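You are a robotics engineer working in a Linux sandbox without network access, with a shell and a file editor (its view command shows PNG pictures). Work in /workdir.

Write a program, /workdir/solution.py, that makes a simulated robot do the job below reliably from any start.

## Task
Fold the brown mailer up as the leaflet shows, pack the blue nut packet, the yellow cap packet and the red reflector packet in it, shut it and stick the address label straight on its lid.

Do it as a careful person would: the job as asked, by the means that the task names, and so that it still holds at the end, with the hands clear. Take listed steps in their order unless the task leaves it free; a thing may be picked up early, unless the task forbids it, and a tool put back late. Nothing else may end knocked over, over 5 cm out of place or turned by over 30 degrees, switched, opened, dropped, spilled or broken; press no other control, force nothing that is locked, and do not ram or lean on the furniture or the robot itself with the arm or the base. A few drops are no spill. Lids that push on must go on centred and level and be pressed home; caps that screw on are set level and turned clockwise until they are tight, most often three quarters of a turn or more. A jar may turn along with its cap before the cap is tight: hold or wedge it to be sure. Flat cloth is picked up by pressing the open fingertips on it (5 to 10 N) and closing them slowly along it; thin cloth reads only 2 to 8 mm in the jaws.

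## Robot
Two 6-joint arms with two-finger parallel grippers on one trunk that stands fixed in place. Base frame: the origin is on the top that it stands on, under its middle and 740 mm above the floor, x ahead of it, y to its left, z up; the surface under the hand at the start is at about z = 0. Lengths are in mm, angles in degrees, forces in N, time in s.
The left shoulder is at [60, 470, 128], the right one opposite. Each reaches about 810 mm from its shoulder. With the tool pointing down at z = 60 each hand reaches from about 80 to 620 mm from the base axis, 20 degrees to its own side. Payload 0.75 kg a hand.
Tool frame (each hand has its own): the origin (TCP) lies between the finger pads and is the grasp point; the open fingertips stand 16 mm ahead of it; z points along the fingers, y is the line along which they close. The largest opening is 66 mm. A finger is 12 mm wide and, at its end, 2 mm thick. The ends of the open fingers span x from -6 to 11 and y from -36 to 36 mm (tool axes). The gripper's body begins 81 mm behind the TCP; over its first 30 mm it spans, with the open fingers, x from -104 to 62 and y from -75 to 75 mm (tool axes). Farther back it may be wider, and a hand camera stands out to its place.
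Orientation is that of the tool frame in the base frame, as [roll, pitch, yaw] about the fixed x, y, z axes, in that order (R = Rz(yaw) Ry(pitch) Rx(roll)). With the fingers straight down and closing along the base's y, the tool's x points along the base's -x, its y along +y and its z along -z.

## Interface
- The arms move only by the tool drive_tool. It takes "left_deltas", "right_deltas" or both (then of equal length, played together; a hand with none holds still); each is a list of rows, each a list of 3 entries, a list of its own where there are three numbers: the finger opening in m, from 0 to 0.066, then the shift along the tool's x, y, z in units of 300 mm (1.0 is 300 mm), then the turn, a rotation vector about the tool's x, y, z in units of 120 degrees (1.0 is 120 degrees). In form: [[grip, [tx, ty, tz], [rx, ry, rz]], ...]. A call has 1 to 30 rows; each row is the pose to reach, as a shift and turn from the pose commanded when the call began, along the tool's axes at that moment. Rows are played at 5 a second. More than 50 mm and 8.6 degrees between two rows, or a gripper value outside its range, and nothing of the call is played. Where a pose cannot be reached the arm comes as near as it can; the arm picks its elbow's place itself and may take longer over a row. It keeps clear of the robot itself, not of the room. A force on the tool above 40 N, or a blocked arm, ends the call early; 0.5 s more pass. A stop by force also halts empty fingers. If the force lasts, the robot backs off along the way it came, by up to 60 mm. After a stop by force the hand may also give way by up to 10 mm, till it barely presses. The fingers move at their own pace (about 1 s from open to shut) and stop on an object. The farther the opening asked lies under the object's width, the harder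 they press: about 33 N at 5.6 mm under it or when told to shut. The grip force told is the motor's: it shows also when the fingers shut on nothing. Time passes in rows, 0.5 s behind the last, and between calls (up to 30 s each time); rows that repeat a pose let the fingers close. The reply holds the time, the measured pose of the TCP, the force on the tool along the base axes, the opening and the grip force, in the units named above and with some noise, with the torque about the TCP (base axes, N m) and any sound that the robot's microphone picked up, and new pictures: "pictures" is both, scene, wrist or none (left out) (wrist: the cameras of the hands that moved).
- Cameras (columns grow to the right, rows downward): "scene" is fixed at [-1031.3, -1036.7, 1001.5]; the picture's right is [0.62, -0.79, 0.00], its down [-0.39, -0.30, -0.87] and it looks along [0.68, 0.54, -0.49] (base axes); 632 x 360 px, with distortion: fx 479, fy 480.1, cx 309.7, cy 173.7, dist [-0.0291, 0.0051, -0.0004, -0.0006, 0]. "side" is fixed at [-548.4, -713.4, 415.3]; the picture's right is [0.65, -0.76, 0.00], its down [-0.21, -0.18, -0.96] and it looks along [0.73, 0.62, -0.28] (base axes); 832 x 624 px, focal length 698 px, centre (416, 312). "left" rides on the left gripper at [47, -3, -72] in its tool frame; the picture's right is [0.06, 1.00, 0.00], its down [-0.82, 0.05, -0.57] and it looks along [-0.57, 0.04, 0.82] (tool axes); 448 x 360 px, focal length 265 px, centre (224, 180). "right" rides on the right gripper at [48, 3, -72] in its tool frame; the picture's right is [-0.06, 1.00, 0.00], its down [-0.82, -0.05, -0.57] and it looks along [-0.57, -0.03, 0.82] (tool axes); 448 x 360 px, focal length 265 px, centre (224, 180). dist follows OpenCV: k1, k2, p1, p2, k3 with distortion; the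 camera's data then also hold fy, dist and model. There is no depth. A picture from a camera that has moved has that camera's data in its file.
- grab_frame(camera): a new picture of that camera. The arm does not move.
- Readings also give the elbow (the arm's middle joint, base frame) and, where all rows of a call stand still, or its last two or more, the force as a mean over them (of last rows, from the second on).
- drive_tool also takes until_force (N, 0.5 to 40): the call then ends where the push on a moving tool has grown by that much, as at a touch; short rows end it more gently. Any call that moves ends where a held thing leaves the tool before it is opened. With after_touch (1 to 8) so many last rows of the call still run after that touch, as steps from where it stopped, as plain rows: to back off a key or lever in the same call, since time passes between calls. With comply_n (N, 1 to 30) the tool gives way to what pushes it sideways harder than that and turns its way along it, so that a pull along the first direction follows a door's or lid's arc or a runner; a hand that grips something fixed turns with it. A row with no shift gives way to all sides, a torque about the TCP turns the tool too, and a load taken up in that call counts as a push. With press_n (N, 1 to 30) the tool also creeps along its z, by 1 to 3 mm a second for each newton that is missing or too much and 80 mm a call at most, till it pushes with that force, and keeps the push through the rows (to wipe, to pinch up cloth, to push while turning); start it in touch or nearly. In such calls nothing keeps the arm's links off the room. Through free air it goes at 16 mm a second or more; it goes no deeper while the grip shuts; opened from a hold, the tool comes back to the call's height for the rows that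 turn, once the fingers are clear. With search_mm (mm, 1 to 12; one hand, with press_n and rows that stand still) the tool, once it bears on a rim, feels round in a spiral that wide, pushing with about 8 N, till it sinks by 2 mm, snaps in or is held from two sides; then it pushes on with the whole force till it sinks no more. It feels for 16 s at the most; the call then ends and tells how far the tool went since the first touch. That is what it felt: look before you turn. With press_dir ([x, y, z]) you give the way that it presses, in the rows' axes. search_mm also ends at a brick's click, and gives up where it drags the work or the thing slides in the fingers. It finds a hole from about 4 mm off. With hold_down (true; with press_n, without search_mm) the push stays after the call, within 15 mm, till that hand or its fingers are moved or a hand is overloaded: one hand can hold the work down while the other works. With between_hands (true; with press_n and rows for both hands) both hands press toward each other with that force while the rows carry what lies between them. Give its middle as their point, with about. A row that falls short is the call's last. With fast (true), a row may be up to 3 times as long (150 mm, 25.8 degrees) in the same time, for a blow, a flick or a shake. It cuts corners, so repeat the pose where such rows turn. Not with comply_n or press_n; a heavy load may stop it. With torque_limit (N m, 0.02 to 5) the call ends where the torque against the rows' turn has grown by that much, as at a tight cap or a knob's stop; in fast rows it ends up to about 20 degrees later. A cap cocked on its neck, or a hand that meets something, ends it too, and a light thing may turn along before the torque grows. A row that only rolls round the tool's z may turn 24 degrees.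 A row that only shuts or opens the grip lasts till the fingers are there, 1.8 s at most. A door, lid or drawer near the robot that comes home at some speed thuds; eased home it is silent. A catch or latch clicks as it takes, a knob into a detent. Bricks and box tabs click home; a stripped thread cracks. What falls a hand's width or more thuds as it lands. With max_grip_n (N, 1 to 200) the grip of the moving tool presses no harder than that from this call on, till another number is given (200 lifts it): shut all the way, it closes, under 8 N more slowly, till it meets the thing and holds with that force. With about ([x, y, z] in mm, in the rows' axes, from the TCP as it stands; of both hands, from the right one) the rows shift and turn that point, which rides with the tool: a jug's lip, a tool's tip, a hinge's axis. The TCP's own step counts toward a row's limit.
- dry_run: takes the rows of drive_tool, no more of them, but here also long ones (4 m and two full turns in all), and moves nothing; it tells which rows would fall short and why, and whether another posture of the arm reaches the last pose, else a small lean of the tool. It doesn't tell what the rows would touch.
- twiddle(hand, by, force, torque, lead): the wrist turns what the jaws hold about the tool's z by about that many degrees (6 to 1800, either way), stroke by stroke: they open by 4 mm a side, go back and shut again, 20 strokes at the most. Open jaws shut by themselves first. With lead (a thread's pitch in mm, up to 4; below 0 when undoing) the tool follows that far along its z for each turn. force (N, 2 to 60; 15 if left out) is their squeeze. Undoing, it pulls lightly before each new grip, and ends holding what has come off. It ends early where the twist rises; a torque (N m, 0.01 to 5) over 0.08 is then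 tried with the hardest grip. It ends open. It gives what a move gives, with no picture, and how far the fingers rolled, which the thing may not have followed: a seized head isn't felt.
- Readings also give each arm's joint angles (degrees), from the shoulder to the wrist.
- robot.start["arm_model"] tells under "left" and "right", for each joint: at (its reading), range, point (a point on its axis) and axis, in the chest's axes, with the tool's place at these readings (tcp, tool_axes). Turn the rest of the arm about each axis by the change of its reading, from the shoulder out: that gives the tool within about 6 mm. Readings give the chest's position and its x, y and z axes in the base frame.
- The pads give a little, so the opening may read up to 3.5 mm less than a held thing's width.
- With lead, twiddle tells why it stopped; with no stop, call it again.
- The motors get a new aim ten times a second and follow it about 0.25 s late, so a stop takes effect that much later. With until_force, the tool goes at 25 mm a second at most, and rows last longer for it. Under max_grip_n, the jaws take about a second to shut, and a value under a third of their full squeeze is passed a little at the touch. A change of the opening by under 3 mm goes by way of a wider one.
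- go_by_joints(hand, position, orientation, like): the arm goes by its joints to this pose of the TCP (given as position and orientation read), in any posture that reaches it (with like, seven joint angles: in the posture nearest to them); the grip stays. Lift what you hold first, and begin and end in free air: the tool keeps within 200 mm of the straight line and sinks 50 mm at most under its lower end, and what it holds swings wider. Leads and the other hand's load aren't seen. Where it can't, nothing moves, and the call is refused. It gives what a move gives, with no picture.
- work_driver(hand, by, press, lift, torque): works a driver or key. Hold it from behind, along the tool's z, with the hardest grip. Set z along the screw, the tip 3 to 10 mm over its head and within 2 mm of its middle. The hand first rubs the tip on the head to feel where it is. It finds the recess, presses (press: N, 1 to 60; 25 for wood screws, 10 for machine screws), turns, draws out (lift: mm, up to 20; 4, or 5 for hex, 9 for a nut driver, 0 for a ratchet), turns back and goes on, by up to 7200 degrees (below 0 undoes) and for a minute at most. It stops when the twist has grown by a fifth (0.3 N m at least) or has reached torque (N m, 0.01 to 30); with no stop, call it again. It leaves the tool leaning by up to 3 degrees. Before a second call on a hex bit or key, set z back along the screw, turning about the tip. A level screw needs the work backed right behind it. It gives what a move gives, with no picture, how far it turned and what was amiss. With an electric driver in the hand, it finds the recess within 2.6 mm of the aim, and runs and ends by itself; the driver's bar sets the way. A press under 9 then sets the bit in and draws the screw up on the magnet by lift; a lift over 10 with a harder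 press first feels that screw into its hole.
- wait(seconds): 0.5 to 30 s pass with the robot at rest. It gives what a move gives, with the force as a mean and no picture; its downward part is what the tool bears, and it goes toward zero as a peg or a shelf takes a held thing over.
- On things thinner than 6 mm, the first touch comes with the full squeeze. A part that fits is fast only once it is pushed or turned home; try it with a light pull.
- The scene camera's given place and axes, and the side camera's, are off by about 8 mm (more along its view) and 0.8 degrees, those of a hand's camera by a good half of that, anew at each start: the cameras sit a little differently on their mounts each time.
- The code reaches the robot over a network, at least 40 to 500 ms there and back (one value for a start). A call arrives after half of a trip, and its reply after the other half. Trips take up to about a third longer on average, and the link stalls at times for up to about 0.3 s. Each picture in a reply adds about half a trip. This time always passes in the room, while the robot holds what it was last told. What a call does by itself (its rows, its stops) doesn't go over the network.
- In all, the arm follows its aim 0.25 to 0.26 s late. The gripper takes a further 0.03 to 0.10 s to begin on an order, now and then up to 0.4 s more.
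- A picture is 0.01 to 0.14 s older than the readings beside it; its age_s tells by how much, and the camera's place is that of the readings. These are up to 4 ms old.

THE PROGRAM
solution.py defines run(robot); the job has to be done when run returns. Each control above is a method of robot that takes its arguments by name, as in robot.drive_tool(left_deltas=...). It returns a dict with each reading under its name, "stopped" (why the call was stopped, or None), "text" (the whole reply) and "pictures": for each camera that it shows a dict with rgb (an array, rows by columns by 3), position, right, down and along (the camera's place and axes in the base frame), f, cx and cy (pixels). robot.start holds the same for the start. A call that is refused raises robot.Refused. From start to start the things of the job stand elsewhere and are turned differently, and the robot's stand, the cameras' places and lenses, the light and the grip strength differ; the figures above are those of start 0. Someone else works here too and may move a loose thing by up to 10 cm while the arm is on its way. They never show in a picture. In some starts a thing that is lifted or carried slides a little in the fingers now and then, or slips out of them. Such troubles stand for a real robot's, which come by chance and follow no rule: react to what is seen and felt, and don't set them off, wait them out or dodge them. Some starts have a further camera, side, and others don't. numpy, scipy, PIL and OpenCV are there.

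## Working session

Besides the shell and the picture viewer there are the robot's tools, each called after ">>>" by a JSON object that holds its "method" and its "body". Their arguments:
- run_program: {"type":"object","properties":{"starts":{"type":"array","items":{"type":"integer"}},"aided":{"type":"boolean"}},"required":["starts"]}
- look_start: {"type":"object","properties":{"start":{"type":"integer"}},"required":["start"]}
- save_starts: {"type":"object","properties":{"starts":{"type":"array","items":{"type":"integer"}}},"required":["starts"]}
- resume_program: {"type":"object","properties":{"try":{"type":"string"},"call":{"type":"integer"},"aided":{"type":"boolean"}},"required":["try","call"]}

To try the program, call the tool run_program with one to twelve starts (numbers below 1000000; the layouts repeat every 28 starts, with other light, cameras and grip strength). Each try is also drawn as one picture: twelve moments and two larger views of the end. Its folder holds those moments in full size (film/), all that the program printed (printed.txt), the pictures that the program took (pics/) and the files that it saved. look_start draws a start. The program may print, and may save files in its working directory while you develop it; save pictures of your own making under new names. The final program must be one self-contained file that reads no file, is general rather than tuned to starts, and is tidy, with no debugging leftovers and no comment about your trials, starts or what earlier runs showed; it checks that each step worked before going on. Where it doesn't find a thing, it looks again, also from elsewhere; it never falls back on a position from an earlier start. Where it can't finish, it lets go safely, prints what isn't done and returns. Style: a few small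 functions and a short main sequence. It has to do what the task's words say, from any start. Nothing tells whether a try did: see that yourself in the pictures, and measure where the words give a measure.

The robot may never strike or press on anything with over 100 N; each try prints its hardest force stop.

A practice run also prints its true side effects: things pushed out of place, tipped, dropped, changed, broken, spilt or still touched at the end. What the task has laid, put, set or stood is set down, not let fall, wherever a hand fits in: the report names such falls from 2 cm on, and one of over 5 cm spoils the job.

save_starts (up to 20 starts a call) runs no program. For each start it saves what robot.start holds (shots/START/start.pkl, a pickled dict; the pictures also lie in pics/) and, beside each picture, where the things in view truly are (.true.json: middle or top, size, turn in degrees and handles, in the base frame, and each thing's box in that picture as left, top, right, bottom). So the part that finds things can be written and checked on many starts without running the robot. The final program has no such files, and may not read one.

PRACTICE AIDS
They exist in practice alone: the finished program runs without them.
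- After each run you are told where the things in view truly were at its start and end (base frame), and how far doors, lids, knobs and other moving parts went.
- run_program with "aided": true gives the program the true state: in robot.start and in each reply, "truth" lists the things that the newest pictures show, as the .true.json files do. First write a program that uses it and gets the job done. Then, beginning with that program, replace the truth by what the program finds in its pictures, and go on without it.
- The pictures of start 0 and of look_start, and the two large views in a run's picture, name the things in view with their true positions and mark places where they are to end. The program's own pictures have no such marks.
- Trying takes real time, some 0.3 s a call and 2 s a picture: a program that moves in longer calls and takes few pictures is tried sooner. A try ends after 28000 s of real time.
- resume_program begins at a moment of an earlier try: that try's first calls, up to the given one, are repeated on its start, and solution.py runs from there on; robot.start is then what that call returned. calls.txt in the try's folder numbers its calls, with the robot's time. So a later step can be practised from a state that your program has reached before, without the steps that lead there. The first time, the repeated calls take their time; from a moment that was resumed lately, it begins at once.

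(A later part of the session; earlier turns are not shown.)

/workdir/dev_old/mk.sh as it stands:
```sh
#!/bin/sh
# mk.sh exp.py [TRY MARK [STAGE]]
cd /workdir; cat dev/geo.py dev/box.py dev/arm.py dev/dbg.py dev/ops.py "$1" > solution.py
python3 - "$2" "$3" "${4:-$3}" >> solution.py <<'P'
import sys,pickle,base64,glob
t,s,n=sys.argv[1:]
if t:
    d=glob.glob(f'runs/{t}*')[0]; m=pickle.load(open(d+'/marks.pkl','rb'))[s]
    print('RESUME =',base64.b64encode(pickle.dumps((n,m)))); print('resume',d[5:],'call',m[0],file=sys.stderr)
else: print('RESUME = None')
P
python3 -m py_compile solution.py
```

```bash
cd /workdir; cat dev/hands.py dev/arm.py dev/box.py dev/main.py dev/var.py
```

```text
# ---------------------------------------------------------------- ways to use a hand

UP = np.array([0, 0, 1.])
CLEAR = 260.            # above the open lid
SIGN = {'left': 1, 'right': -1}


def hand(point, heading, tilt, finger=0., roll=0):
    """Tool pose: the tip of a finger (y offset) at point; the fingers lean toward heading and close along it."""
    return shift(*point) @ turn('z', heading - 90) @ turn('x', tilt) @ turn('z', roll) @ DOWN @ shift(*-(TIP + (0, finger, 0)))


def aimed(tip, axis, bracket, finger=0.):
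    """Tool pose: a fingertip at tip, the wrist in the direction axis from it, the camera on the side opposite bracket."""
    z = -unit(axis)
    y = unit(np.cross(bracket, z))
    T = shift(*tip)
    T[:3, :3] = np.c_[np.cross(y, z), y, z]
    return T @ shift(*-(TIP + (0, finger, 0)))


def looking(arm, eye, target, heading):
    """Tool pose: the camera at eye, with target above the fingers in its picture; they lie toward heading."""
    z = unit(np.subtract(target, eye))
    x = unit(np.cross(turn('z', heading)[:3, 0], z))
    T = shift(*eye)
    T[:3, :3] = np.c_[x, np.cross(z, x), z]
    return T @ turn('x', -10) @ inv(arm.camera)


def back(T, mm):
    return T @ shift(0, 0, -mm)


def above(T, z):
    return shift(0, 0, z - T[2, 3]) @ T


def steps(a, b, step):
    return np.linspace(a, b, int(np.ceil(abs(b - a) / step)) + 1)


def swing(arm, A, B):
    """The poses from A to B with all joints turning evenly."""
    a, b = joints_for(arm.side, A, arm.q), joints_for(arm.side, B)
    if a is None or b is None:
        raise Trouble(f'the {arm.side} hand cannot reach {B[:3, 3].round()}')
    return [forward(arm.side, q) for q in np.linspace(a, b, int(np.abs(b - a).max() / 12) + 2)[1:]]


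def aloft(arm, T, z):
    """T raised toward the height z as far as the wrist bends, and drawn in as far as the arm's reach demands."""
    for height in np.arange(z, T[2, 3], -15):
        x, y, rise = apply(above(T, height), (0, 0, -HAND)) - SHOULDER[arm.side]
        keep = min(1., np.sqrt(max(590 ** 2 - rise ** 2, 0)) / np.hypot(x, y))
        raised = shift(x * (keep - 1), y * (keep - 1), 0) @ above(T, height)
        q = joints_for(arm.side, raised, arm.q)
        if q is not None and q[4] < JOINT_HIGH[4] - 5:
            return raised
    return T


def travel(rig, arm, *path, over=120., grip=None, gently=False):
    """Up to the height over, across, and down to the path's first pose."""
    A, B = (aloft(arm, T, over) for T in (arm.goal, path[0]))
    rig.go(arm, A, A, *swing(arm, A, B), B, *path, path[-1], free=True, grip=grip,
           **({} if gently else {'mm': 48, 'degrees': 15, 'fast': True}))


def bear(rig, arm, newtons, tries=3):
    """Trims the downward push till the hand feels that force."""
    for _ in range(tries):
        if abs(newtons - arm.force[2]) < 3:
            return
        rig.go(arm, push=np.r_[arm.aim.push[:2], max(arm.aim.push[2] - (newtons - arm.force[2]) * .8, -newtons - 15)])


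def press(rig, arm, T, newtons, over=120.):
    """Sets the shut fingertips down at T."""
    travel(rig, arm, shift(0, 0, 25) @ T, over=over, grip=0)
    rig.go(arm, shift(0, 0, 7) @ T, mm=10, free=True)
    rig.go(arm, T, (T, -.7 * newtons * UP), mm=4)
    bear(rig, arm, newtons)


def let_up(rig, *arms, mm=40):
    rig.move({arm: [(arm.goal, 0 * UP), shift(0, 0, 5) @ arm.goal, shift(0, 0, mm) @ arm.goal] for arm in arms})


def release(rig, arm, mm=50, gap=30):
    rig.go(arm, (arm.goal, 0 * UP), *[(arm.goal, None, gap)] * 3, back(arm.goal, mm), max_grip_n=200)


# ---------------------------------------------------------------- keeping an eye on the mailer

def look(rig, box, *arms):
    """Updates the mailer's place and angles from these arms' cameras. Tells whether the pictures bear it out."""
    views = rig.views(*arms or rig.arms)
    before = box.place.copy(), dict(box.angles)
    if track(box, views):
        return True
    for lost in (False, True):
        box.place[:], box.angles = before[0], dict(before[1])
        if lost:
            search(box, views, 140, 44)
        for name in box.unsure:
            scan(box, views, name)
        if track(box, views):
            return True
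    box.place[:], box.angles = before
    return False


def watch(rig, box, arm, place=None, shifted=(0, 0, 0)):
    """Takes a free hand out of the way, to where its camera sees the mailer (at a place where it is going to be)."""
    s, target = SIGN[arm.side], apply(planar(*(box.place if place is None else place)), (25, 0, 55))
    eye = np.array([200 if s < 0 else 235, np.clip(target[1] + 245 * s, -230, 400), 335]) + shifted
    T = looking(arm, eye, target, np.degrees(np.arctan2(*(target - eye)[1::-1])))
    if apart(T, arm.goal) > 25 or arm.aim.grip < OPEN:
        travel(rig, arm, T, over=CLEAR if box.angles['back'] > 20 else 150)
        rig.grip(arm, OPEN, 4 if arm.gap < OPEN - 5 else 1)


def inspect(rig, box, *arms):
    """Looks at the mailer with these free hands, from elsewhere too if need be."""
    for shifted in ((0, 0, 0), (60, 0, 15), (-35, 0, 30)):
        for arm in arms or rig.arms:
            watch(rig, box, arm, shifted=shifted)
        if look(rig, box, *arms):
            return
    raise Trouble('the mailer is not where or as it should be')


def approach(rig, box, arm, pose, **options):
    """Goes to a pose in the mailer's frame, and again while the mailer turns out to lie elsewhere."""
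    for _ in range(4):
        travel(rig, arm, box.pose @ pose, **options)
        if not look(rig, box):
            inspect(rig, box)
        if apart(box.pose @ pose, arm.goal) < 10:
            return
    raise Trouble('the mailer does not stay in place')


def pinch(rig, box, arm, pose, gap, run=45, over=CLEAR, check=True, side=None):
    """Pinches card at a pose in the mailer's frame, coming along the fingers or from the side. Gives the pose back."""
    outside = back(pose, run) if side is None else shift(0, 0, 15) @ shift(*side) @ pose
    if check:
        approach(rig, box, arm, outside, grip=gap, over=over)
    else:
        travel(rig, arm, box.pose @ outside, grip=gap, over=over)
    rig.go(arm, box.pose @ (back(pose, run - 8) if side is None else shift(*side) @ pose), box.pose @ pose, mm=12)
    rig.grip(arm, 0, 6 if gap > 50 else 5)
    if arm.gap < .7:
        raise Trouble('the fingers shut on nothing')
    return pose


def slide(rig, box, arm, held, place):
    """Slides the mailer by the wall that the hand holds, and holds it down. Gives the hand's pose in its frame."""
    other = rig.other(arm)
    watch(rig, box, other, place)
    rig.go(arm, (arm.goal, 0 * UP), planar(*place) @ held, mm=10, degrees=2)
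    rig.go(arm, push=-10 * UP)
    box.place[:] = place
    inspect(rig, box, other)
    return inv(box.pose) @ arm.goal

# ---------------------------------------------------------------- moving the arms

SIDES = ('left', 'right')
DOWN = np.diag([-1., 1., -1., 1.])
TIP = np.array([3.4, 0, 16.3])          # the middle of the shut fingertips, in the tool frame
OPEN = 66.
JOINT_AXES = (2, 1, 1, 2, 1, 2)
STIFFNESS = np.array([200., 340, 320, 60, 120, 40])     # N m a radian


class Trouble(Exception):
    """A step has not worked."""


class Stopped(Trouble):
    """The robot has ended a move early."""


def droop_and_drag(side, q):
    """How far each joint sags under the arm's weight, and how far friction lets it trail its command."""
    frames = links(side, q)
    out = frames[0][:3, 0]
    weights = ((7.8, frames[1], (20, 0, 200)), (3.1, frames[2], (0, 0, 100)), (4., frames[3], (0, 0, 250)),
               (10., frames[5], (-18, 0, 93)))
    shoulder, elbow = (sum(w * (apply(F, c) - frames[j][:3, 3]) @ out for w, F, c in weights[j - 1:]) / 1000
                       for j in (1, 2))
    return np.array([0, .09 * shoulder, .11 * elbow, 0, 0, 0]), np.array([.18, .1 + .063 * abs(shoulder), .47, .2, .26, .2])


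class Aim(NamedTuple):
    """What a hand is to do: its true pose, its opening and the force (N, base axes) that its fingertips exert."""
    pose: np.ndarray
    grip: float
    push: np.ndarray


class Arm:
    """One arm. Its poses are where the tool truly is: the readings, corrected by its stand and its joints' offsets."""

    def __init__(self, side, reply):
        self.side, self.bearing = side, 0.
        self.stand, self.offsets, self.seat = np.zeros((3, 6))
        self.mount = inv(read_pose(reply, side)) @ camera_pose(reply['pictures'][side])
        self.white = white_of(reply['pictures'][side])
        self.read(reply)
        self.command, self.way = read_pose(reply, side), np.zeros(6)
        self.aim = Aim(self.pose, min(self.gap, OPEN), np.zeros(3))

    def read(self, reply):
        q = read_joints(reply, self.side)
        fine = joints_for(self.side, read_pose(reply, self.side), q)
        self.q = fine if fine is not None and np.abs(fine - q).max() < .5 else q
        self.gap, self.force = reply[self.side + '_finger_gap'], np.array(reply[self.side + '_contact_force'])

    @property
    def footing(self):
        """The transform from where the arm should stand to where it does."""
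        return shift(*SHOULDER[self.side]) @ twist(self.stand) @ inv(shift(*SHOULDER[self.side]))

    def true(self, q):
        return self.footing @ forward(self.side, q + self.offsets)

    @property
    def pose(self):
        return self.true(self.q)

    @property
    def camera(self):
        """The hand's camera in the tool frame."""
        return self.mount @ twist(self.seat)

    @property
    def goal(self):
        return self.aim.pose

    def joints(self, aim, near):
        """The joint readings that reach a pose, with what the joints yield under the push added."""
        q = joints_for(self.side, inv(self.footing) @ aim.pose, near)
        if q is None:
            raise Trouble(f'the {self.side} hand cannot reach {aim.pose[:3, 3].round()}')
        tip = apply(aim.pose, TIP + (0, self.bearing, 0))
        torques = [np.cross(tip - F[:3, 3], aim.push) @ F[:3, k] for F, k in zip(links(self.side, q), JOINT_AXES)]
        return q - self.offsets + np.degrees(np.array(torques) / 1000 / STIFFNESS)

    def commands(self, aims):
        """For each aim, the command that brings the soft arm there, and the way its joints last moved."""
        q, way, out = self.joints(self.aim, self.q), self.way, []
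        for aim in aims:
            last, q = q, self.joints(aim, q)
            way = np.clip(way + (q - last) / .2, -1, 1)
            droop, drag = droop_and_drag(self.side, q)
            out.append((forward(self.side, q - droop + drag * way), way))
        return out

    def learn(self, share):
        """In free air: take what is left between aim and reading into the idea of the command."""
        droop, drag = droop_and_drag(self.side, self.q)
        self.command = blend(self.command, forward(self.side, self.q - droop + drag * self.way), share)

    def halt(self, reply, aims):
        """After a stop, the command is the measured pose."""
        row = re.search(r'row (\d+)', reply['stopped'])
        grip = aims[min(int(row.group(1)), len(aims)) - 1 if row else -1].grip
        self.command, self.way, self.aim = read_pose(reply, self.side), np.zeros(6), Aim(self.pose, grip, np.zeros(3))

    def track(self, path, grip=None, push=None, mm=30, degrees=6):
        """Rows along a path of poses; a pose may come as (pose, push) or (pose, push, grip)."""
        start, rows = self.aim._replace(grip=self.aim.grip if grip is None else grip), []
        for point in path:
            T, force, gap = (*point, None)[:3] if isinstance(point, tuple) else (point, push, None)
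            end = Aim(T, start.grip if gap is None else gap, start.push if force is None else np.array(force, float))
            way = untwist(inv(start.pose) @ T)
            n = int(np.ceil(max(1, np.linalg.norm(way[:3]) / mm, np.linalg.norm(way[3:]) / degrees,
                                np.linalg.norm(end.push - start.push) / 4)))
            rows += [Aim(blend(start.pose, T, i / n), end.grip, start.push + (end.push - start.push) * i / n)
                     for i in range(1, n + 1)]
            start = end
        return rows


class Rig:
    """Both arms, and the calls that move them."""

    def __init__(self, robot):
        self.robot, self.clicks = robot, 0
        self.arms = self.left, self.right = [Arm(side, robot.start) for side in SIDES]

    def other(self, arm):
        return self.arms[arm is self.left]

    def take(self, reply):
        self.clicks += str(reply.get('heard')).count('click')
        for arm in self.arms:
            arm.read(reply)
        return reply

    def views(self, *arms):
        """New pictures from these arms' cameras."""
        pictures = self.play({arm: [arm.aim] for arm in arms}, 'wrist')['pictures']
        return [View(pictures[arm.side], arm) for arm in arms]

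    def scene(self):
        return View(self.robot.grab_frame(camera='scene')['pictures']['scene'])

    def play(self, tracks, pictures='none', **options):
        """Plays {arm: aims}, a row for each aim."""
        count = max(map(len, tracks.values()))
        for first in range(0, count, 30):
            rows, plans = {}, {}
            for arm, track in tracks.items():
                aims = (track + track[-1:] * count)[first:min(first + 30, count)]
                plans[arm] = aims, arm.commands(aims)
                moves = [untwist(inv(arm.command) @ C) for C, _ in plans[arm][1]]
                rows[arm.side + '_deltas'] = [[aim.grip / 1000, (m[:3] / 300).tolist(), (m[3:] / 120).tolist()]
                                              for aim, m in zip(aims, moves)]
            reply = self.take(self.robot.drive_tool(pictures=pictures, **rows, **options))
            for arm, (aims, commands) in plans.items():
                if reply['stopped']:
                    arm.halt(reply, aims)
                else:
                    arm.aim, (arm.command, arm.way) = aims[-1], commands[-1]
            if reply['stopped']:
                raise Stopped(reply['stopped'])
        return reply

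    def move(self, paths, grip=None, push=None, mm=30, degrees=6, free=False, **options):
        """Moves {arm: path}; the hands start together. With free, they end in free air."""
        self.play({arm: arm.track(path, grip, push, mm, degrees) for arm, path in paths.items()}, **options)
        for arm in paths if free else ():
            if apart(arm.pose, arm.goal) > 14:
                arm.learn(1)
                self.play({arm: [arm.aim._replace(pose=blend(arm.pose, arm.goal, i / 5)) for i in (1, 2, 3, 4, 5, 5)]}, fast=True)
                if apart(arm.pose, arm.goal) > 18:
                    arm.learn(1)
                    goal, arm.aim = arm.goal, arm.aim._replace(pose=arm.pose)
                    raise Trouble(f'the {arm.side} hand falls short of {goal[:3, 3].round()}')
            arm.learn(.5)

    def go(self, arm, *path, **options):
        self.move({arm: path or [arm.goal]}, **options)

    def grip(self, arm, gap, rows=5, **options):
        self.go(arm, *[arm.goal] * rows, grip=gap, **options)

# ---------------------------------------------------------------- the mailer
# Its frame lies on the table under the middle of the base; x runs to the lid, y to the left.

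CARD = 3.


def mirrored(half):
    return half + [(x, -y) for x, y in reversed(half)]


def build_panels():
    """name: (parent, a point of its crease, the crease's axis, outline on the flat blank)."""
    ear = [(58.5, 94.7), (58.5, 143), (62, 147), (97, 147), (110.5, 123), (112.5, 94.7)]
    notch = [(-115.5, 10), (-111, 9), (-107, 5.5), (-105.5, 0.1)]
    panels = {
        'base': (None, None, None, mirrored([(-56.5, 98), (56.5, 98)])),
        'front': ('base', (-56.5, 0), (0, 1, 0), mirrored(notch[::-1] + [(-115.5, 94.7), (-56.5, 94.7)])),
        'back': ('base', (56.5, 0), (0, -1, 0), mirrored([(56.5, 94.7), (115.5, 94.7)])),
        'lid': ('back', (115.5, 0), (0, -1, 0), mirrored([(115.5, 87), (225, 87)])),
        'tuck': ('lid', (225, 0), (0, -1, 0), mirrored([(225, 83), (257, 83), (267, 80.3), (274.3, 73), (277, 63)]))}
    for s, sign in (('left', 1), ('right', -1)):
        for name, parent, crease, outline in (
                ('front_ear', 'front', 94.7, [(-x, y) for x, y in ear[::-1]]),
                ('back_ear', 'back', 94.7, ear),
                ('wing', 'lid', 87, [(116.5, 87), (120, 103), (130, 116), (145, 128), (165, 137), (200, 137), (218, 87)]),
                ('outer', 'base', 98, [(-56.5, 98), (-56.5, 157), (56.5, 157), (56.5, 98)]),
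                ('top', s + '_outer', 157, [(-53, 157), (-53, 163.7), (53, 163.7), (53, 157)]),
                ('inner', s + '_top', 163.7, [(-53, 163.7), (-49.5, 221), (49.5, 221), (53, 163.7)])):
            panels[s + '_' + name] = (parent, (0, sign * crease), (sign, 0, 0), [(x, sign * y) for x, y in outline[::sign]])
    return panels


PANELS = build_panels()


def panel_frames(angles):
    """For each panel, the transform from the flat blank to its folded place."""
    frames = {'base': np.eye(4)}
    for name, (parent, point, axis, _) in PANELS.items():
        if parent:
            frames[name] = frames[parent] @ turn(axis, angles.get(name, 0), np.r_[point, CARD / 2])
    return frames



class Box:
    """Where the mailer is thought to lie (x, y, turn), its creases' angles, and how unsure those are."""

    def __init__(self):
        self.place, self.angles = np.zeros(3), {name: 0. for name in PANELS if name != 'base'}
        self.unsure, self.locked = {}, set()

    @property
    def pose(self):
        return planar(*self.place)

    def frame(self, panel, **angles):
        return self.pose @ panel_frames({**self.angles, **angles})[panel]

    def way(self, x, y, z):
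        """A direction given in the mailer's axes."""
        return apply(turn('z', self.place[2]), (x, y, z))

    def expect(self, unsure, **angles):
        self.angles.update(angles)
        self.unsure.update(dict.fromkeys(angles, unsure))


# ---------------------------------------------------------------- the job

def withdraw(rig):
    """Lets go of the mailer after a step that failed."""
    for arm in rig.arms:
        arm.bearing = 0
        if arm.goal[2, 3] < 215:
            try:
                release(rig, arm, 45, min(max(arm.gap + 20, 30), OPEN))
            except Trouble as trouble:
                print(trouble)


def plan(rig, box):
    """The steps: what each is called, what does it, and what shows that it is done."""
    left, right = rig.arms
    label = Slab('address label', (80, 56, 0))
    blue, red, yellow = (Slab('blue nut packet', (70, 45, 16), (209, 12, .33)), Slab('red reflector packet', (75, 40, 16), (1, 10, .38)),
                         Slab('yellow cap packet', (80, 46, 16), (45, 6, .47)))

    def bent(angle, *names):
        return lambda: all(box.angles[name] > angle for name in names)
    return (
        ('front wall', lambda: front_wall(rig, box), bent(68, 'front')),
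        ('back wall', lambda: back_wall(rig, box), bent(64, 'back')),
        ('right ears', lambda: ears(rig, box, right), bent(72, 'right_back_ear', 'right_front_ear')),
        ('right wall', lambda: right_wall(rig, box), lambda: 'right' in box.locked),
        ('left ears', lambda: ears(rig, box, left), bent(72, 'left_back_ear', 'left_front_ear')),
        ('left wall', lambda: left_wall(rig, box), lambda: 'left' in box.locked),
        ('blue packet', lambda: pack(rig, box, blue, -1), lambda: packed(box, blue)),
        ('red packet', lambda: pack(rig, box, red, 1), lambda: packed(box, red)),
        ('yellow packet', lambda: pack(rig, box, yellow, 0), lambda: packed(box, yellow)),
        ('right wing', lambda: wing(rig, box, right), bent(78, 'right_wing')),
        ('left wing', lambda: wing(rig, box, left), bent(78, 'left_wing')),
        ('tuck flap', lambda: tuck(rig, box), lambda: box.angles['tuck'] > 44 and box.angles['lid'] > 15),
        ('lid', lambda: shut(rig, box), bent(82, 'lid')),
        ('label', lambda: stick_label(rig, box, label), lambda: labelled(label)))


def attempt(rig, box, name, do, done):
    for _ in range(TRIES):
        try:
            do()
        except Trouble as trouble:
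            print(f'{name}: {trouble}')
            withdraw(rig)
        inspect(rig, box)
        if done():
            return True
    return False
TRIES = 2
VAR = (102, 28)
VARS = {11: (95, 30), 18: (102, 24), 12: (102, 30), 3: (102, 28)}
def EXTRA(rig, box):
    for s, lv, xy in ((Slab('blue nut packet', (70, 45, 16), (209, 12, .33)), 28, (90, -190)), (Slab('address label', (80, 56, 0)), 87, (220, -200))):
        try: locate(rig, s, lv, [xy])
        except Trouble as t: print(t)
```

```bash
cd /workdir; cat dev/dbg.py dev/off.py dev/mk.sh; sed -n '/^== right wall/,$p' runs/051_start12/log.txt | cut -c1-190 | head -80
```

```text
# ======== development overlay
import pickle, base64, inspect as _insp, time as _time
np.set_printoptions(precision=1, suppress=True, linewidth=170)
LOG = open('log.txt', 'w'); LOOKS = []
def log(*a): print(*a, file=LOG, flush=True)
def arr(v, d=0): return '[' + ' '.join(f'{x:.{d}f}' for x in v).replace('-0 ', '0 ') + ']'
def short(k): return k.replace('left_', 'L').replace('right_', 'R').replace('_', '')
class Dev:
    truth = {}; old = {}; rig = None; box = None
    def __init__(s, robot, n): s.r, s.n, s.start = robot, n, robot.start; s.note(robot.start)
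    def note(s, r):
        Dev.now = {t['name'].replace('brown mailer ', '').replace('brown mailer', 'base').replace('wall top', 'top').replace(' wall', '').replace('lid wing', 'wing').replace(' flap', '').replace(' ', '_'): t for t in r.get('truth', [])}
        Dev.truth.update(Dev.now); Dev.reply = r
    def __getattr__(s, k):
        def f(**a):
            s.n += 1; r = getattr(s.r, k)(**a); s.note(r)
            if r.get('heard'): log('SOUND', s.n, r['heard'])
            if r.get('stopped'): log('STOP', s.n, r['stopped'][:130]); print('STOP', s.n, where(), r['stopped'][:110])
            return r
        return f
def where():
    fr = [f.function + ':' + str(f.lineno) for f in _insp.stack(0) if f.function not in ('go', 'move', 'play', 'f', 'where', 'state', '<lambda>', 'grip', '_play', '_look', 'attempt', 'run', '_track') and 'solution' in f.filename]
    return '<'.join([fr[0]] + [x.split(':')[0] for x in fr[1:3]]) if fr else ''
def true_place():
    m = Dev.truth['base']; return np.array([*m['centre'][:2], (m['yaw'] + 180) % 180 - 90])
def true_angles(): return {k: t['now'] for k, t in Dev.truth.items() if 'now' in t}
def state(arms):
    known = 'base' in Dev.truth
    B = planar(*true_place()) if known else Dev.box.pose
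    s = f"{Dev.rig.robot.n} {where()} t={Dev.reply.get('clock', 0):.0f}" + (f" box={arr(true_place())}t{Dev.truth['base']['tilt']}" if known else '')
    for a in arms: s += f" {a.side[0].upper()}{arr(apply(inv(B) @ a.pose, TIP))} e{arr(a.pose[:3, 3] - a.goal[:3, 3])} F{arr(a.force)} g={a.gap}"
    ch = {k: round(v) for k, v in true_angles().items() if abs(v - Dev.old.get(k, 0)) > 1.5}; Dev.old.update(ch)
    if any(apart(a.pose, a.goal) > 12 for a in arms): log('TEXT', [l[:200] for l in Dev.reply['text'].split('\n') if not re.match('clock|left_|right_|chest|truth', l)][:3], *[arr(a.q) for a in arms])
    log(s, ' '.join(f'{short(k)}={v}' for k, v in sorted(ch.items())))
_play0, _view0, _look0, _track0 = Rig.play, Rig.views, look, track
def _play(s, tracks, pictures='none', **o):
    try: return _play0(s, tracks, pictures, **o)
    finally: pictures == 'none' and state(tracks)
def _view(s, *arms):
    vs = _view0(s, *arms)
    for v in vs:
        p = dict(Dev.reply['pictures'][v.arm.side]); p['rgb'] = cv2.imencode('.png', p['rgb'])[1]; Dev.views.append((p, v.arm.side, v.q, v.gap, s.robot.n))
    return vs
Dev.views = []
def keep(kind, prior=None):
    LOOKS.append(dict(kind=kind, where=where(), n=Dev.rig.robot.n, views=Dev.views, prior=prior, cal={a.side: (a.offsets.copy(), a.seat.copy(), a.mount, a.white, a.stand.copy()) for a in Dev.rig.arms}, truth=pickle.loads(pickle.dumps(Dev.truth)), fresh=list(Dev.now)))
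    Dev.views = []
    with open('looks.pkl', 'ab') as f: pickle.dump(LOOKS.pop(), f)
def _track(box, views):
    ok = _track0(box, views); Dev.sup.append('%d/%.2f' % support(box, views)); return ok
def _look(rig, box, *arms):
    if Dev.views: keep('other')
    prior = pickle.loads(pickle.dumps(box.__dict__)); Dev.sup = []; t = _time.process_time()
    ok = _look0(rig, box, *arms); keep('look', prior)
    s = f"{rig.robot.n} LOOK {where()} {''.join(a.side[0] for a in arms or rig.arms)} {'ok' if ok else 'BAD'} {' '.join(Dev.sup)} {_time.process_time() - t:.1f}s"
    if 'base' in Dev.truth:
        tr = true_angles(); s += f" err={arr(box.place - true_place(), 1)} " + ' '.join(f'{short(k)}={v:.0f}({tr[k]:.0f})' for k, v in box.angles.items() if k in tr and abs(v - tr[k]) > 3)
    else: s += f" {arr(box.place, 1)} " + ' '.join(f'{short(k)}={v:.0f}' for k, v in box.angles.items() if k in box.unsure and abs(v - Dev.old.get(k, 0)) > 2); Dev.old.update(box.angles)
    log(s)
    if not ok: print(s)
    return ok
Rig.play, Rig.views, look, track = _play, _view, _look, _track
_follow0 = follow
def follow(thing, view, *a):
    prior = pickle.loads(pickle.dumps(thing.__dict__)); ok = _follow0(thing, view, *a); t = Dev.now.get(thing.name.replace(' ', '_')); keep('follow', prior)
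    yaw = np.degrees(np.arctan2(thing.pose[1, 0], thing.pose[0, 0]))
    log(Dev.rig.robot.n, 'FOLLOW', where(), thing.name[:3], ok, arr(thing.place, 1), t and 'err=' + arr(np.r_[thing.pose[:3, 3] - (0, 0, thing.size[2] / 2) - t['centre'], (yaw - t['yaw'] + 45) % 90 - 45], 1) + f" tilt {t['tilt']}")
    return ok
def run(robot):
    marks, first = {}, None
    start = robot.start
    if RESUME:
        first, (n, arms, boxd, clicks) = pickle.loads(base64.b64decode(RESUME))
        start['pictures'] = {a['side']: dict(rgb=np.zeros((9, 9, 3)), position=(0, 0, 0), right=(1, 0, 0), down=(0, 1, 0), along=(0, 0, 1)) for a in arms}
    Dev.rig = rig = Rig(Dev(robot, n if RESUME else 0)); Dev.box = box = Box()
    if 'base' in Dev.truth and not RESUME: globals()['VAR'] = VARS.get(min(LAYOUTS, key=lambda k: np.abs(LAYOUTS[k] - true_place()).sum()), VAR); print('VAR', VAR)
    if RESUME:
        box.__dict__.update(boxd); rig.clicks = clicks
        for a, d in zip(rig.arms, arms): a.__dict__.update(d); a.aim = Aim(*d['aim'])
    else:
        try: survey(rig, box)
        except Trouble as t: print('SURVEY', t); keep('survey'); return
        keep('survey'); log('cal', *[arr(v, 1) for a in rig.arms for v in (a.offsets, a.stand[:5])], arr(box.place - true_place(), 1) if 'base' in Dev.truth else '')
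    if not RESUME and EXTRA: EXTRA(rig, box); keep('extra')
    done = []
    try:
        for name, do, ok in plan(rig, box):
            if first and name != first: continue
            first = None
            marks[name] = pickle.loads(pickle.dumps((rig.robot.n, [{**a.__dict__, 'aim': tuple(a.aim)} for a in rig.arms], box.__dict__, rig.clicks)))
            pickle.dump(marks, open('marks.pkl', 'wb')); log('==', name, rig.robot.n)
            if name == UNTIL: break
            if not attempt(rig, box, name, do, ok): print('FAILED', name); assert 'packet' in name, name
            done.append(name)
    except Trouble as t: print('GAVE UP', name, t)
    except AssertionError: pass
    if Dev.views: keep('other')
    print('done', len(done), done[-1:], 'cpu', round(_time.process_time()))
LAYOUTS = {0: (102.0, 191.0, 7.0), 1: (115.0, 213.0, 8.0), 2: (106.0, 217.0, 1.0), 3: (120.0, 162.0, 18.0), 4: (84.0, 196.0, -16.0), 5: (56.0, 177.0, -7.0), 6: (107.0, 201.0, 7.0), 7: (76.0, 183.0, -18.0), 8: (78.0, 177.0, -18.0), 9: (65.0, 182.0, 26.0), 10: (60.0, 219.0, -30.0), 11: (103.0, 177.0, -38.0), 12: (78.0, 215.0, -21.0), 13: (118.0, 184.0, 22.0), 14: (64.0, 181.0, -17.0), 15: (64.0, 214.0, 11.0), 16: (86.0, 177.0, -18.0), 17: (66.0, 217.0, -7.0), 18: (95.0, 166.0, 13.0), 19: (121.0, 184.0, -28.0), 20: (44.0, 206.0, 12.0), 21: (106.0, 168.0, 4.0), 22: (107.0, 211.0, -16.0), 23: (64.0, 218.0, -16.0), 24: (91.0, 179.0, -27.0), 25: (108.0, 187.0, -37.0), 26: (104.0, 212.0, -25.0), 27: (58.0, 210.0, -1.0)}
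"""offline helpers"""
import pickle,json,time,sys,glob,os
from PIL import Image
for f in('geo','box','see','arm','hands'): exec(open(f'/workdir/dev/{f}.py').read())
np.set_printoptions(precision=2,suppress=True,linewidth=170)
def pic(f):
    p=json.load(open(f[:-4]+'.json')); p['rgb']=np.array(Image.open(f).convert('RGB')); return p
def draw(views,box,out='/workdir/pics/m.png',cols=4,scale=1.,reach=2):
    ims=[]
    for v in views:
        im=cv2.resize(np.clip(v.colour-4,0,255).astype(np.uint8),None,fx=scale,fy=scale,interpolation=cv2.INTER_CUBIC)
        _,px,n=outline(v,box); hit=~np.isnan(find_falls(v.warm,v.light,px,n,reach,.22))
        for p,h in zip(px,hit): cv2.circle(im,tuple(np.round((p+.5)*scale-.5).astype(int)),1,(0,255,0) if h else (255,0,0),-1)
        ims.append(im)
    h,w=max(i.shape[0] for i in ims),max(i.shape[1] for i in ims); cols=min(cols,len(ims))
    W=np.zeros((h*((len(ims)+cols-1)//cols),w*cols,3),np.uint8)
    for k,i in enumerate(ims): W[k//cols*h:k//cols*h+i.shape[0],k%cols*w:k%cols*w+i.shape[1]]=i
    Image.fromarray(W).save(out)
def records(run):
    out=[]
    with open(glob.glob(f'/workdir/runs/{run}')[0]+'/looks.pkl','rb') as f:
        try:
            while True: out.append(pickle.load(f))
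        except EOFError: return out
def restore(r):
    arms={}
    for h,(o,s,m,w,*st) in r['cal'].items():
        a=arms[h]=Arm.__new__(Arm); a.side,a.offsets,a.seat,a.mount,a.white=h,o.copy(),s.copy(),m,w; a.stand=st[0].copy() if st else np.zeros(6)
    views=[]
    for p,h,q,g,n in r['views']:
        a=arms[h]; a.q,a.gap=q,g; views.append(View({**p,'rgb':cv2.imdecode(p['rgb'],1)},a))
    box=Box()
    if r['prior']: box.__dict__.update(pickle.loads(pickle.dumps(r['prior'])))
    return arms,views,box
def tplace(r):
    m=r['truth']['base']; return np.array([*m['centre'][:2],(m['yaw']+180)%180-90])
def tangles(r): return {k:t['now'] for k,t in r['truth'].items() if 'now' in t}
#!/bin/sh
# [UNTIL=step] mk.sh [TRY MARK [STEP]]
cd /workdir; cat dev/geo.py dev/box.py dev/see.py dev/arm.py dev/hands.py dev/fold.py $(ls dev/goods.py 2>/dev/null) dev/main.py dev/var.py dev/dbg.py > solution.py
python3 - "$1" "$2" "${3:-$2}" "$UNTIL" >> solution.py <<'P'
import sys,pickle,base64,glob
t,s,n,u=sys.argv[1:]
print('UNTIL =',repr(u))
if t:
    d=glob.glob(f'runs/{t}*')[0]; m=pickle.load(open(d+'/marks.pkl','rb'))[s]
    print('RESUME =',base64.b64encode(pickle.dumps((n,m)))); print('resume',d[5:],'call',m[0],file=sys.stderr)
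else: print('RESUME = None')
P
python3 -m py_compile solution.py
== right wall 195
196 travel:781<approach<pinch t=450 box=[211 171 0]t0 L[83 156 73] e[-1 4 -2] F[0 1 2] g=55.9 
197 LOOK approach:853<pinch<grab_back lr ok 493/0.94 0.2s err=[3.2 0.9 0.7] lid=2(5)
198 pinch:867<grab_back<right_wall t=453 box=[211 171 0]t0 L[71 76 43] e[-3 -2 -2] F[0 0 1] g=55.9 
199 pinch:868<grab_back<right_wall t=456 box=[209 169 2]t0 L[76 74 43] e[-4 -3 -2] F[-2 1 6] g=2.6 back=65
200 raise_side:1132<right_wall t=458 box=[212 208 1]t9 L[72 80 65] e[-2 -2 -2] F[-2 -1 0] g=2.1 back=68 Louter=2
201 travel:781<raise_side<right_wall t=462 box=[212 209 1]t9 R[-13 -206 59] e[1 2 1] F[0 0 2] g=65.5 
202 raise_side:1134<right_wall t=464 box=[211 174 1]t9 L[73 80 64] e[-3 -2 -3] F[1 1 -1] g=2.1 R[-12 -173 57] e[1 0 -1] F[0 1 0] g=65.5 
203 raise_side:1136<right_wall t=467 box=[209 174 -1]t7 L[73 75 45] e[-3 -1 -1] F[-1 1 1] g=2.1 R[-6 -159 75] e[-1 -1 -1] F[-1 -4 0] g=65.8 back=75 Rinner=7 Router=24 Rtop=8
204 raise_side:1137<right_wall t=468 box=[209 173 -1]t7 L[73 76 44] e[-2 -1 -1] F[1 0 9] g=2.1 
205 raise_side:1139<right_wall t=471 box=[209 173 0]t2 R[-8 -75 122] e[1 -2 -0] F[-1 -5 -2] g=65.8 back=70 Rfrontear=88 Router=83
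206 stand_up:1191<right_wall t=474 box=[210 172 1]t0 L[56 74 47] e[0 -1 -1] F[4 1 9] g=2.6 back=92 lid=0 Rinner=5 Rtop=6 Rwing=-5
207 roll_over:1150<right_wall t=477 box=[210 172 1]t0 R[-10 -36 111] e[1 -2 1] F[-2 -7 2] g=66.0 Rfrontear=90 Rinner=17 Rtop=36 Rwing=-3
208 roll_over:1151<right_wall t=480 box=[210 173 1]t0 R[-10 -60 91] e[1 1 2] F[2 4 2] g=0.0 Rbackear=90 Rinner=15 Router=90 Rtop=39
209 roll_over:1152<right_wall t=483 box=[209 173 1]t0 R[-10 -92 80] e[1 1 1] F[2 6 1] g=66.0 Rtop=41
210 roll_over:1153<right_wall t=488 box=[209 171 1]t0 R[-13 -106 36] e[-2 3 -1] F[1 10 0] g=66.0 Rinner=63 Router=88 Rtop=82 Rwing=-1
211 roll_over:1154<right_wall t=490 box=[209 170 2]t0 R[-13 -90 36] e[-1 -1 4] F[-4 -12 2] g=19.8 Rinner=77 Router=90
212 roll_over:1155<right_wall t=492 box=[209 171 2]t0 R[-13 -91 36] e[-1 -1 4] F[2 2 5] g=16.9 Rinner=83
213 work_in:1165<right_wall t=493 box=[209 171 2]t0 R[-13 -91 37] e[-1 -2 4] F[0 1 6] g=14.3 Rinner=89 Rtop=78
214 work_in:1165<right_wall t=495 box=[209 171 2]t0 R[-13 -92 37] e[-1 -1 3] F[-1 0 5] g=12.2 Rinner=101 Rtop=71
215 work_in:1165<right_wall t=496 box=[209 171 2]t0 R[-13 -93 37] e[-1 0 4] F[-3 -12 5] g=12.0 
216 work_in:1165<right_wall t=498 box=[209 171 2]t0 R[-13 -93 36] e[-1 0 3] F[0 1 6] g=10.9 Rinner=106 Rtop=69
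217 work_in:1165<right_wall t=500 box=[209 171 2]t0 R[-13 -92 36] e[-1 1 2] F[1 4 2] g=12.5 Rinner=108 Rtop=66
218 work_in:1165<right_wall t=502 box=[209 171 2]t0 R[-13 -94 35] e[-1 -2 2] F[-2 -12 4] g=9.4 Rtop=69
219 work_in:1168<right_wall t=507 box=[209 171 2]t1 R[-14 -94 26] e[-2 -2 -7] F[-1 -4 -3] g=8.6 Rinner=112
220 release:806<right_wall t=510 box=[211 174 1]t1 L[51 147 76] e[0 0 -2] F[-1 0 -3] g=29.9 
221 travel:781<pinch<grab_front t=514 box=[211 175 1]t1 L[-59 81 74] e[-1 -4 -2] F[1 0 3] g=35.9 
222 pinch:867<grab_front<right_wall t=516 box=[211 175 1]t1 L[-55 70 34] e[0 0 -0] F[0 0 1] g=35.9 
223 pinch:868<grab_front<right_wall t=518 box=[212 175 1]t1 L[-57 69 33] e[-1 0 -1] F[1 0 2] g=2.1 front=86
224 stand_up:1191<right_wall t=519 box=[213 175 0]t1 L[-56 69 34] e[-1 0 0] F[-2 2 1] g=2.1 front=90
225 work_in:1165<right_wall t=520 box=[210 173 -1]t2 R[-12 -94 32] e[-4 3 -1] F[2 12 1] g=8.8 
226 work_in:1165<right_wall t=521 box=[210 172 -1]t3 R[-12 -94 27] e[-4 1 -6] F[2 14 -0] g=9.9 
227 work_in:1165<right_wall t=523 box=[213 171 0]t2 R[-13 -94 33] e[-1 0 0] F[-1 -5 -1] g=8.6 Rinner=109 Rtop=72
228 work_in:1168<right_wall t=528 box=[213 172 0]t2 R[-14 -95 27] e[-1 0 -6] F[0 2 -3] g=8.8 
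229 work_in:1165<right_wall t=529 box=[213 172 -1]t1 R[-12 -95 29] e[-1 1 -4] F[3 9 -1] g=8.6 Rtop=70
230 work_in:1165<right_wall t=531 box=[210 170 -1]t3 R[-13 -93 26] e[-5 1 -8] F[2 14 -4] g=12.5 Rinner=114 Rtop=63
231 work_in:1165<right_wall t=532 box=[214 172 0]t1 R[-12 -95 33] e[2 -1 0] F[-1 -8 -1] g=8.6 Rtop=66
232 work_in:1168<right_wall t=538 box=[214 173 0]t2 R[-13 -95 25] e[1 0 -8] F[0 0 -3] g=8.8 Rinner=112 Rtop=68
233 release:806<right_wall t=540 box=[213 174 0]t0 L[-54 97 110] e[-1 0 1] F[0 0 -1] g=30.2 back=82 Rinner=114 Rtop=66
234 travel:781<pinch<grab_back t=544 box=[213 175 0]t0 L[62 146 77] e[-2 -2 -1] F[0 0 2] g=56.2 
235 pinch:867<grab_back<right_wall t=546 box=[213 175 0]t0 L[60 77 48] e[-2 4 0] F[0 1 1] g=56.2 
236 pinch:868<grab_back<right_wall t=549 box=[212 176 0]t0 L[61 75 48] e[-2 3 0] F[1 0 3] g=2.1 
237 stand_up:1191<right_wall t=550 box=[211 175 1]t2 L[58 76 45] e[0 3 -3] F[2 1 -0] g=2.1 back=90 Rinner=116 Rtop=64
238 work_in:1165<right_wall t=551 box=[208 173 1]t1 R[-11 -94 30] e[-2 2 -3] F[2 10 -0] g=8.8 
239 work_in:1165<right_wall t=553 box=[207 171 2]t1 R[-13 -93 26] e[-3 1 -8] F[3 14 -3] g=10.4 
240 work_in:1165<right_wall t=555 box=[209 172 1]t2 R[-12 -94 33] e[-2 1 0] F[-2 -4 -0] g=8.6 Rinner=114
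241 work_in:1168<right_wall t=560 box=[209 173 1]t1 R[-13 -94 26] e[-3 2 -7] F[0 2 -2] g=8.6 Rtop=67
242 work_in:1165<right_wall t=561 box=[209 173 2]t1 R[-15 -94 27] e[-3 2 -6] F[2 11 -0] g=8.6 
243 work_in:1165<right_wall t=563 box=[206 169 2]t0 R[-13 -91 26] e[-4 1 -8] F[3 14 -3] g=14.3 Rtop=60
244 work_in:1165<right_wall t=564 box=[210 173 1]t2 R[-13 -94 33] e[-2 0 -0] F[-1 -5 -0] g=8.8 Rinner=111 Rtop=69
245 work_in:1168<right_wall t=569 box=[210 174 1]t1 R[-14 -94 23] e[-2 0 -10] F[0 2 -3] g=8.6 
246 press_home:1175<right_wall t=570 box=[210 175 1]t1 R[-14 -94 27] e[-3 1 -6] F[1 3 -2] g=8.8 
247 press_home:1176<right_wall t=573 box=[208 172 1]t4 R[-11 -93 79] e[-2 -1 -4] F[0 -2 -2] g=24.2 back=88 Rbackear=88 Rfrontear=87 Rinner=69 Router=64 Rtop=46
248 press_home:1179<right_wall t=575 box=[208 173 1]t4 R[-11 -93 75] e[-2 -1 0] F[0 -2 2] g=0.0 Rinner=71 Router=50
249 press_home:1180<right_wall t=578 box=[208 175 2]t2 R[-8 -95 62] e[3 -1 -1] F[1 0 21] g=0.0 back=90 Rfrontear=90 Router=52
250 let_up:802<press_home<right_wall t=580 box=[209 176 1]t2 R[-10 -96 104] e[1 -1 1] F[-2 -7 -2] g=0.0 Rfrontear=86 Rinner=69
251 release:806<right_wall t=583 box=[205 174 2]t0 L[68 146 78] e[2 0 -1] F[0 0 -3] g=30.2 Louter=0
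252 travel:781<watch<inspect t=586 box=[205 174 2]t0 L[44 163 262] e[4 2 0] F[1 1 -1] g=30.2 back=72 front=84 lid=4
253 watch:836<inspect t=588 box=[205 174 2]t0 L[41 162 263] e[1 1 1] F[1 0 -0] g=66.0 
254 travel:781<watch<inspect t=592 box=[205 174 2]t0 R[-1 -187 265] e[2 0 -1] F[2 5 2] g=0.0 
255 watch:836<inspect t=593 box=[205 174 2]t0 R[-2 -188 265] e[2 -1 -1] F[0 2 0] g=66.0 
256 LOOK inspect:844 lr ok 583/0.93 0.3s err=[3.7 0.3 0.0] Rtop=55(45) Rinner=46(69)
257 travel:781<approach<pinch t=598 box=[205 174 2]t0 L[80 153 74] e[-3 3 -2] F[0 1 2] g=55.9 
258 LOOK approach:853<pinch<grab_back lr ok 518/0.94 0.3s err=[2.9 0.1 0.1] front=87(84) Rtop=61(45) Rinner=55(69)
259 pinch:867<grab_back<right_wall t=602 box=[205 174 2]t0 L[70 76 46] e[-3 -1 0] F[0 1 1] g=55.9 
260 pinch:868<grab_back<right_wall t=604 box=[204 173 2]t0 L[71 76 45] e[-3 -1 -1] F[1 1 2] g=2.1 
261 raise_side:1132<right_wall t=607 box=[204 211 2]t9 L[70 81 68] e[-2 0 0] F[-1 -1 2] g=2.1 
262 travel:781<raise_side<right_wall t=611 box=[205 211 2]t9 R[-13 -209 59] e[0 -1 1] F[1 0 1] g=66.0 
263 raise_side:1134<right_wall t=613 box=[206 177 2]t9 L[69 82 67] e[-2 0 -0] F[0 0 -0] g=2.1 R[-12 -175 56] e[1 -1 -2] F[-1 -1 -0] g=66.0 back=70 Louter=2
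264 raise_side:1136<right_wall t=616 box=[205 173 2]t0 L[70 76 45] e[-2 -1 -1] F[0 0 -2] g=2.1 R[-13 -154 78] e[-1 1 1] F[-1 -3 -0] g=66.0 back=72
265 raise_side:1137<right_wall t=617 box=[205 173 2]t0 L[71 76 45] e[-2 -1 -1] F[2 -1 6] g=2.1 
266 raise_side:1139<right_wall t=620 box=[205 173 2]t0 R[-13 -71 123] e[-1 0 0] F[-1 -5 -1] g=66.0 
267 stand_up:1191<right_wall t=622 box=[205 174 2]t0 L[57 76 47] e[-1 0 -1] F[2 -1 2] g=2.1 back=90
268 roll_over:1150<right_wall t=626 box=[205 174 2]t0 R[-13 -32 114] e[-1 2 3] F[-1 -2 1] g=66.0 
269 roll_over:1151<right_wall t=628 box=[205 174 2]t0 R[-12 -58 84] e[0 2 -5] F[1 5 -2] g=0.0 
270 roll_over:1152<right_wall t=632 box=[205 174 2]t0 R[-12 -91 75] e[0 1 -4] F[1 5 -0] g=65.8 
271 roll_over:1153<right_wall t=636 box=[205 174 2]t0 R[-12 -109 34] e[0 1 -2] F[1 8 1] g=65.8 Rfrontear=77 Rinner=74 Router=15 Rtop=56
272 roll_over:1154<right_wall t=638 box=[205 174 2]t0 R[-10 -90 34] e[2 1 2] F[-2 -7 0] g=18.2 Rbackear=104 Rfrontear=102 Rinner=93 Router=25 Rtop=61
273 roll_over:1155<right_wall t=640 box=[204 175 1]t0 R[-10 -92 31] e[-1 1 -1] F[-2 -3 0] g=3.1 Rbackear=93 Rfrontear=93 Router=20 Rtop=58
274 work_in:1165<right_wall t=642 box=[204 174 2]t0 R[-9 -96 30] e[2 2 -3] F[3 11 -1] g=2.6 Rbackear=87 Rfrontear=88 Router=13
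```

```bash
cd /workdir; ls runs | tail -45 | tr '\n' ' '; for r in 034 035 039; do echo "--- $r"; tail -22 runs/${r}_*/printed.txt | cut -c1-200; done
```

```text
023_start0 024_start0 025_start0 026_start0 027_start0 028_start0 029_start0 030_start0 031_start0 032_start0 033_start0 034_start0 035_start0 036_start0 037_start0 038_start0 039_start0 040_start0 041_start0 042_start0 043_start0 044_start0 045_start0 046_start11 046_start5 047_start5 048_start11 048_start3 048_start5 048_start8 049_start1 049_start10 049_start11 049_start12 049_start18 049_start5 050_start11 050_start12 050_start18 051_start11 051_start12 051_start18 051_start20 051_start3 051_start9 --- 034
== seat2 107
press t=262.8 box=218,173,1,t0 R tip=[-16 -95 31] err=[0 1 3] F=[ 0 -0 22] g=8.4 back=86 front=91 Lfrontear=-2 Rbackear=90 Rfrontear=90 Rinner=113 Router=90 Rtop=67
rocked t=265.5 box=218,173,1,t0 R tip=[-16 -96 28] err=[ 0 0 -0] F=[ 3 9 14] g=8.6 
rocked t=268.3 box=218,173,1,t0 R tip=[-16 -96 25] err=[-0 0 -3] F=[ 3 9 12] g=8.4 
press t=269.8 box=218,172,1,t0 R tip=[-16 -96 24] err=[-0 -0 -4] F=[ 0 2 22] g=8.9 Rinner=111 Rtop=69
rocked t=272.4 box=218,172,1,t0 R tip=[-17 -96 20] err=[-1 -0 -8] F=[ 3 11 15] g=8.6 Rinner=109 Rtop=71
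rocked t=275.1 box=219,171,1,t0 R tip=[-19 -96 17] err=[ -1 -1 -11] F=[ 3 11 13] g=8.6 
grip 10 t=276.6 box=218,170,0,t0 R tip=[-17 -96 17] err=[ -3 -2 -11] F=[2 6 9] g=8.6 
10.5
grip 7 t=278.1 box=218,170,0,t0 R tip=[-18 -96 17] err=[ -3 -2 -11] F=[1 3 9] g=8.9 
7.8
released t=282.7 box=219,170,0,t1 R tip=[-18 -96 74] err=[ -2 -2 -14] F=[ 0 -1 -2] g=39.8 lid=2
== end 117
--- 035
== seat3 117
hover t=285.7 box=219,170,0,t1 R tip=[-19 -94 70] err=[-2 -0 -3] F=[2 6 0] g=0.0 back=83 front=91 Lfrontear=-2 lid=2 Rfrontear=90 Rinner=108 Router=90 Rtop=71
press 5 t=287.4 box=219,170,0,t0 R tip=[-19 -93 65] err=[-2 0 2] F=[-0 -0 6] g=0.0 
press 10 t=288.7 box=219,170,0,t0 R tip=[-19 -93 64] err=[-2 1 1] F=[-2 -4 10] g=0.0 Rinner=104 Rtop=76
SOUND 122 heard: click, click
press 15 t=289.9 box=219,170,0,t0 R tip=[-19 -93 63] err=[-2 1 0] F=[-2 -3 15] g=0.0 Rinner=99 Rtop=80
press 20 t=291.2 box=219,170,0,t0 R tip=[-19 -92 63] err=[-2 1 0] F=[ 0 4 21] g=0.0 
press 28 t=292.4 box=219,170,0,t0 R tip=[-19 -92 63] err=[-2 1 -0] F=[-1 -1 22] g=0.0 Rtop=82
up t=296.0 box=219,170,0,t0 R tip=[-18 -93 106] err=[-1 0 3] F=[-2 -7 -2] g=0.0 Rinner=97
== end 126
--- 039
== lroll 145
tilted t=363.8 box=241,55,8,t12 R tip=[ -15 -100  31] err=[1 1 0] F=[2 3 0] g=8.4 back=85 front=91 Lbackear=87 Lfrontear=87 Rinner=98 Router=90 Rtop=83
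hook t=369.8 box=242,53,8,t12 L tip=[ -1 175 56] err=[-1 -1 0] F=[-1 3 0] g=66.0 
lowered t=373.9 box=241,57,8,t1 L tip=[ -1 156 74] err=[-1 -1 -1] F=[-1 1 -2] g=65.8 R tip=[-16 -96 30] err=[1 1 0] F=[1 2 8] g=8.4 Linner=7 Louter=30
raised t=377.5 box=240,57,8,t1 L tip=[-11 70 123] err=[ 1 -1 0] F=[-1 3 -1] g=65.8 Lbackear=89 Lfrontear=89 Louter=86
== lroll2 155
over t=381.5 box=240,57,8,t1 L tip=[-14 34 112] err=[ 1 -0 2] F=[0 3 2] g=66.0 Linner=11 Louter=90 Ltop=44
roll t=392.6 box=240,56,8,t0 L tip=[-17 107 37] err=[-2 -4 0] F=[ 2 -6 -1] g=66.0 Linner=61 Louter=88 Ltop=84
closing t=394.7 box=240,56,8,t0 L tip=[-17 91 35] err=[-2 -1 3] F=[-3 8 8] g=18.2 Linner=76 Louter=90 Ltop=87
squeezed t=396.4 box=240,56,8,t0 L tip=[-17 91 35] err=[-2 -2 2] F=[0 0 9] g=17.3 Lbackear=92 Lfrontear=95 Linner=82 Ltop=83
tilted t=397.9 box=240,56,8,t0 L tip=[-16 92 35] err=[-2 0 1] F=[-1 1 5] g=12.7 Lbackear=90 Lfrontear=90 Linner=100 Ltop=72
tilted t=399.9 box=240,56,8,t0 L tip=[-17 93 35] err=[-2 -1 1] F=[ 1 -3 4] g=10.3 Linner=111 Ltop=69
tilted t=401.8 box=240,56,8,t0 L tip=[-17 92 36] err=[-1 -4 1] F=[ 2 -6 2] g=13.4 Linner=116 Ltop=57
SOUND 165 click, click
level t=403.9 box=240,56,8,t0 L tip=[-17 94 34] err=[-2 0 1] F=[-3 7 4] g=8.9 Linner=101 Ltop=80
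rocked t=407.8 box=240,56,8,t0 L tip=[-17 95 29] err=[-2 0 -4] F=[-0 1 14] g=8.9 
rocked t=410.9 box=240,56,8,t0 L tip=[-17 95 26] err=[-2 1 -7] F=[ 1 -2 12] g=8.9 
released t=416.6 box=240,56,8,t0 L tip=[-15 92 81] err=[-0 -1 -2] F=[ 1 -0 -2] g=24.0 
pressed t=421.2 box=240,56,8,t0 L tip=[-15 93 62] err=[-0 -0 -1] F=[ 1 -1 19] g=0.0 Linner=96 Ltop=84
up t=423.9 box=240,56,8,t0 L tip=[-16 94 101] err=[-1 1 -2] F=[-1 -1 -2] g=0.0 
== end 173
```

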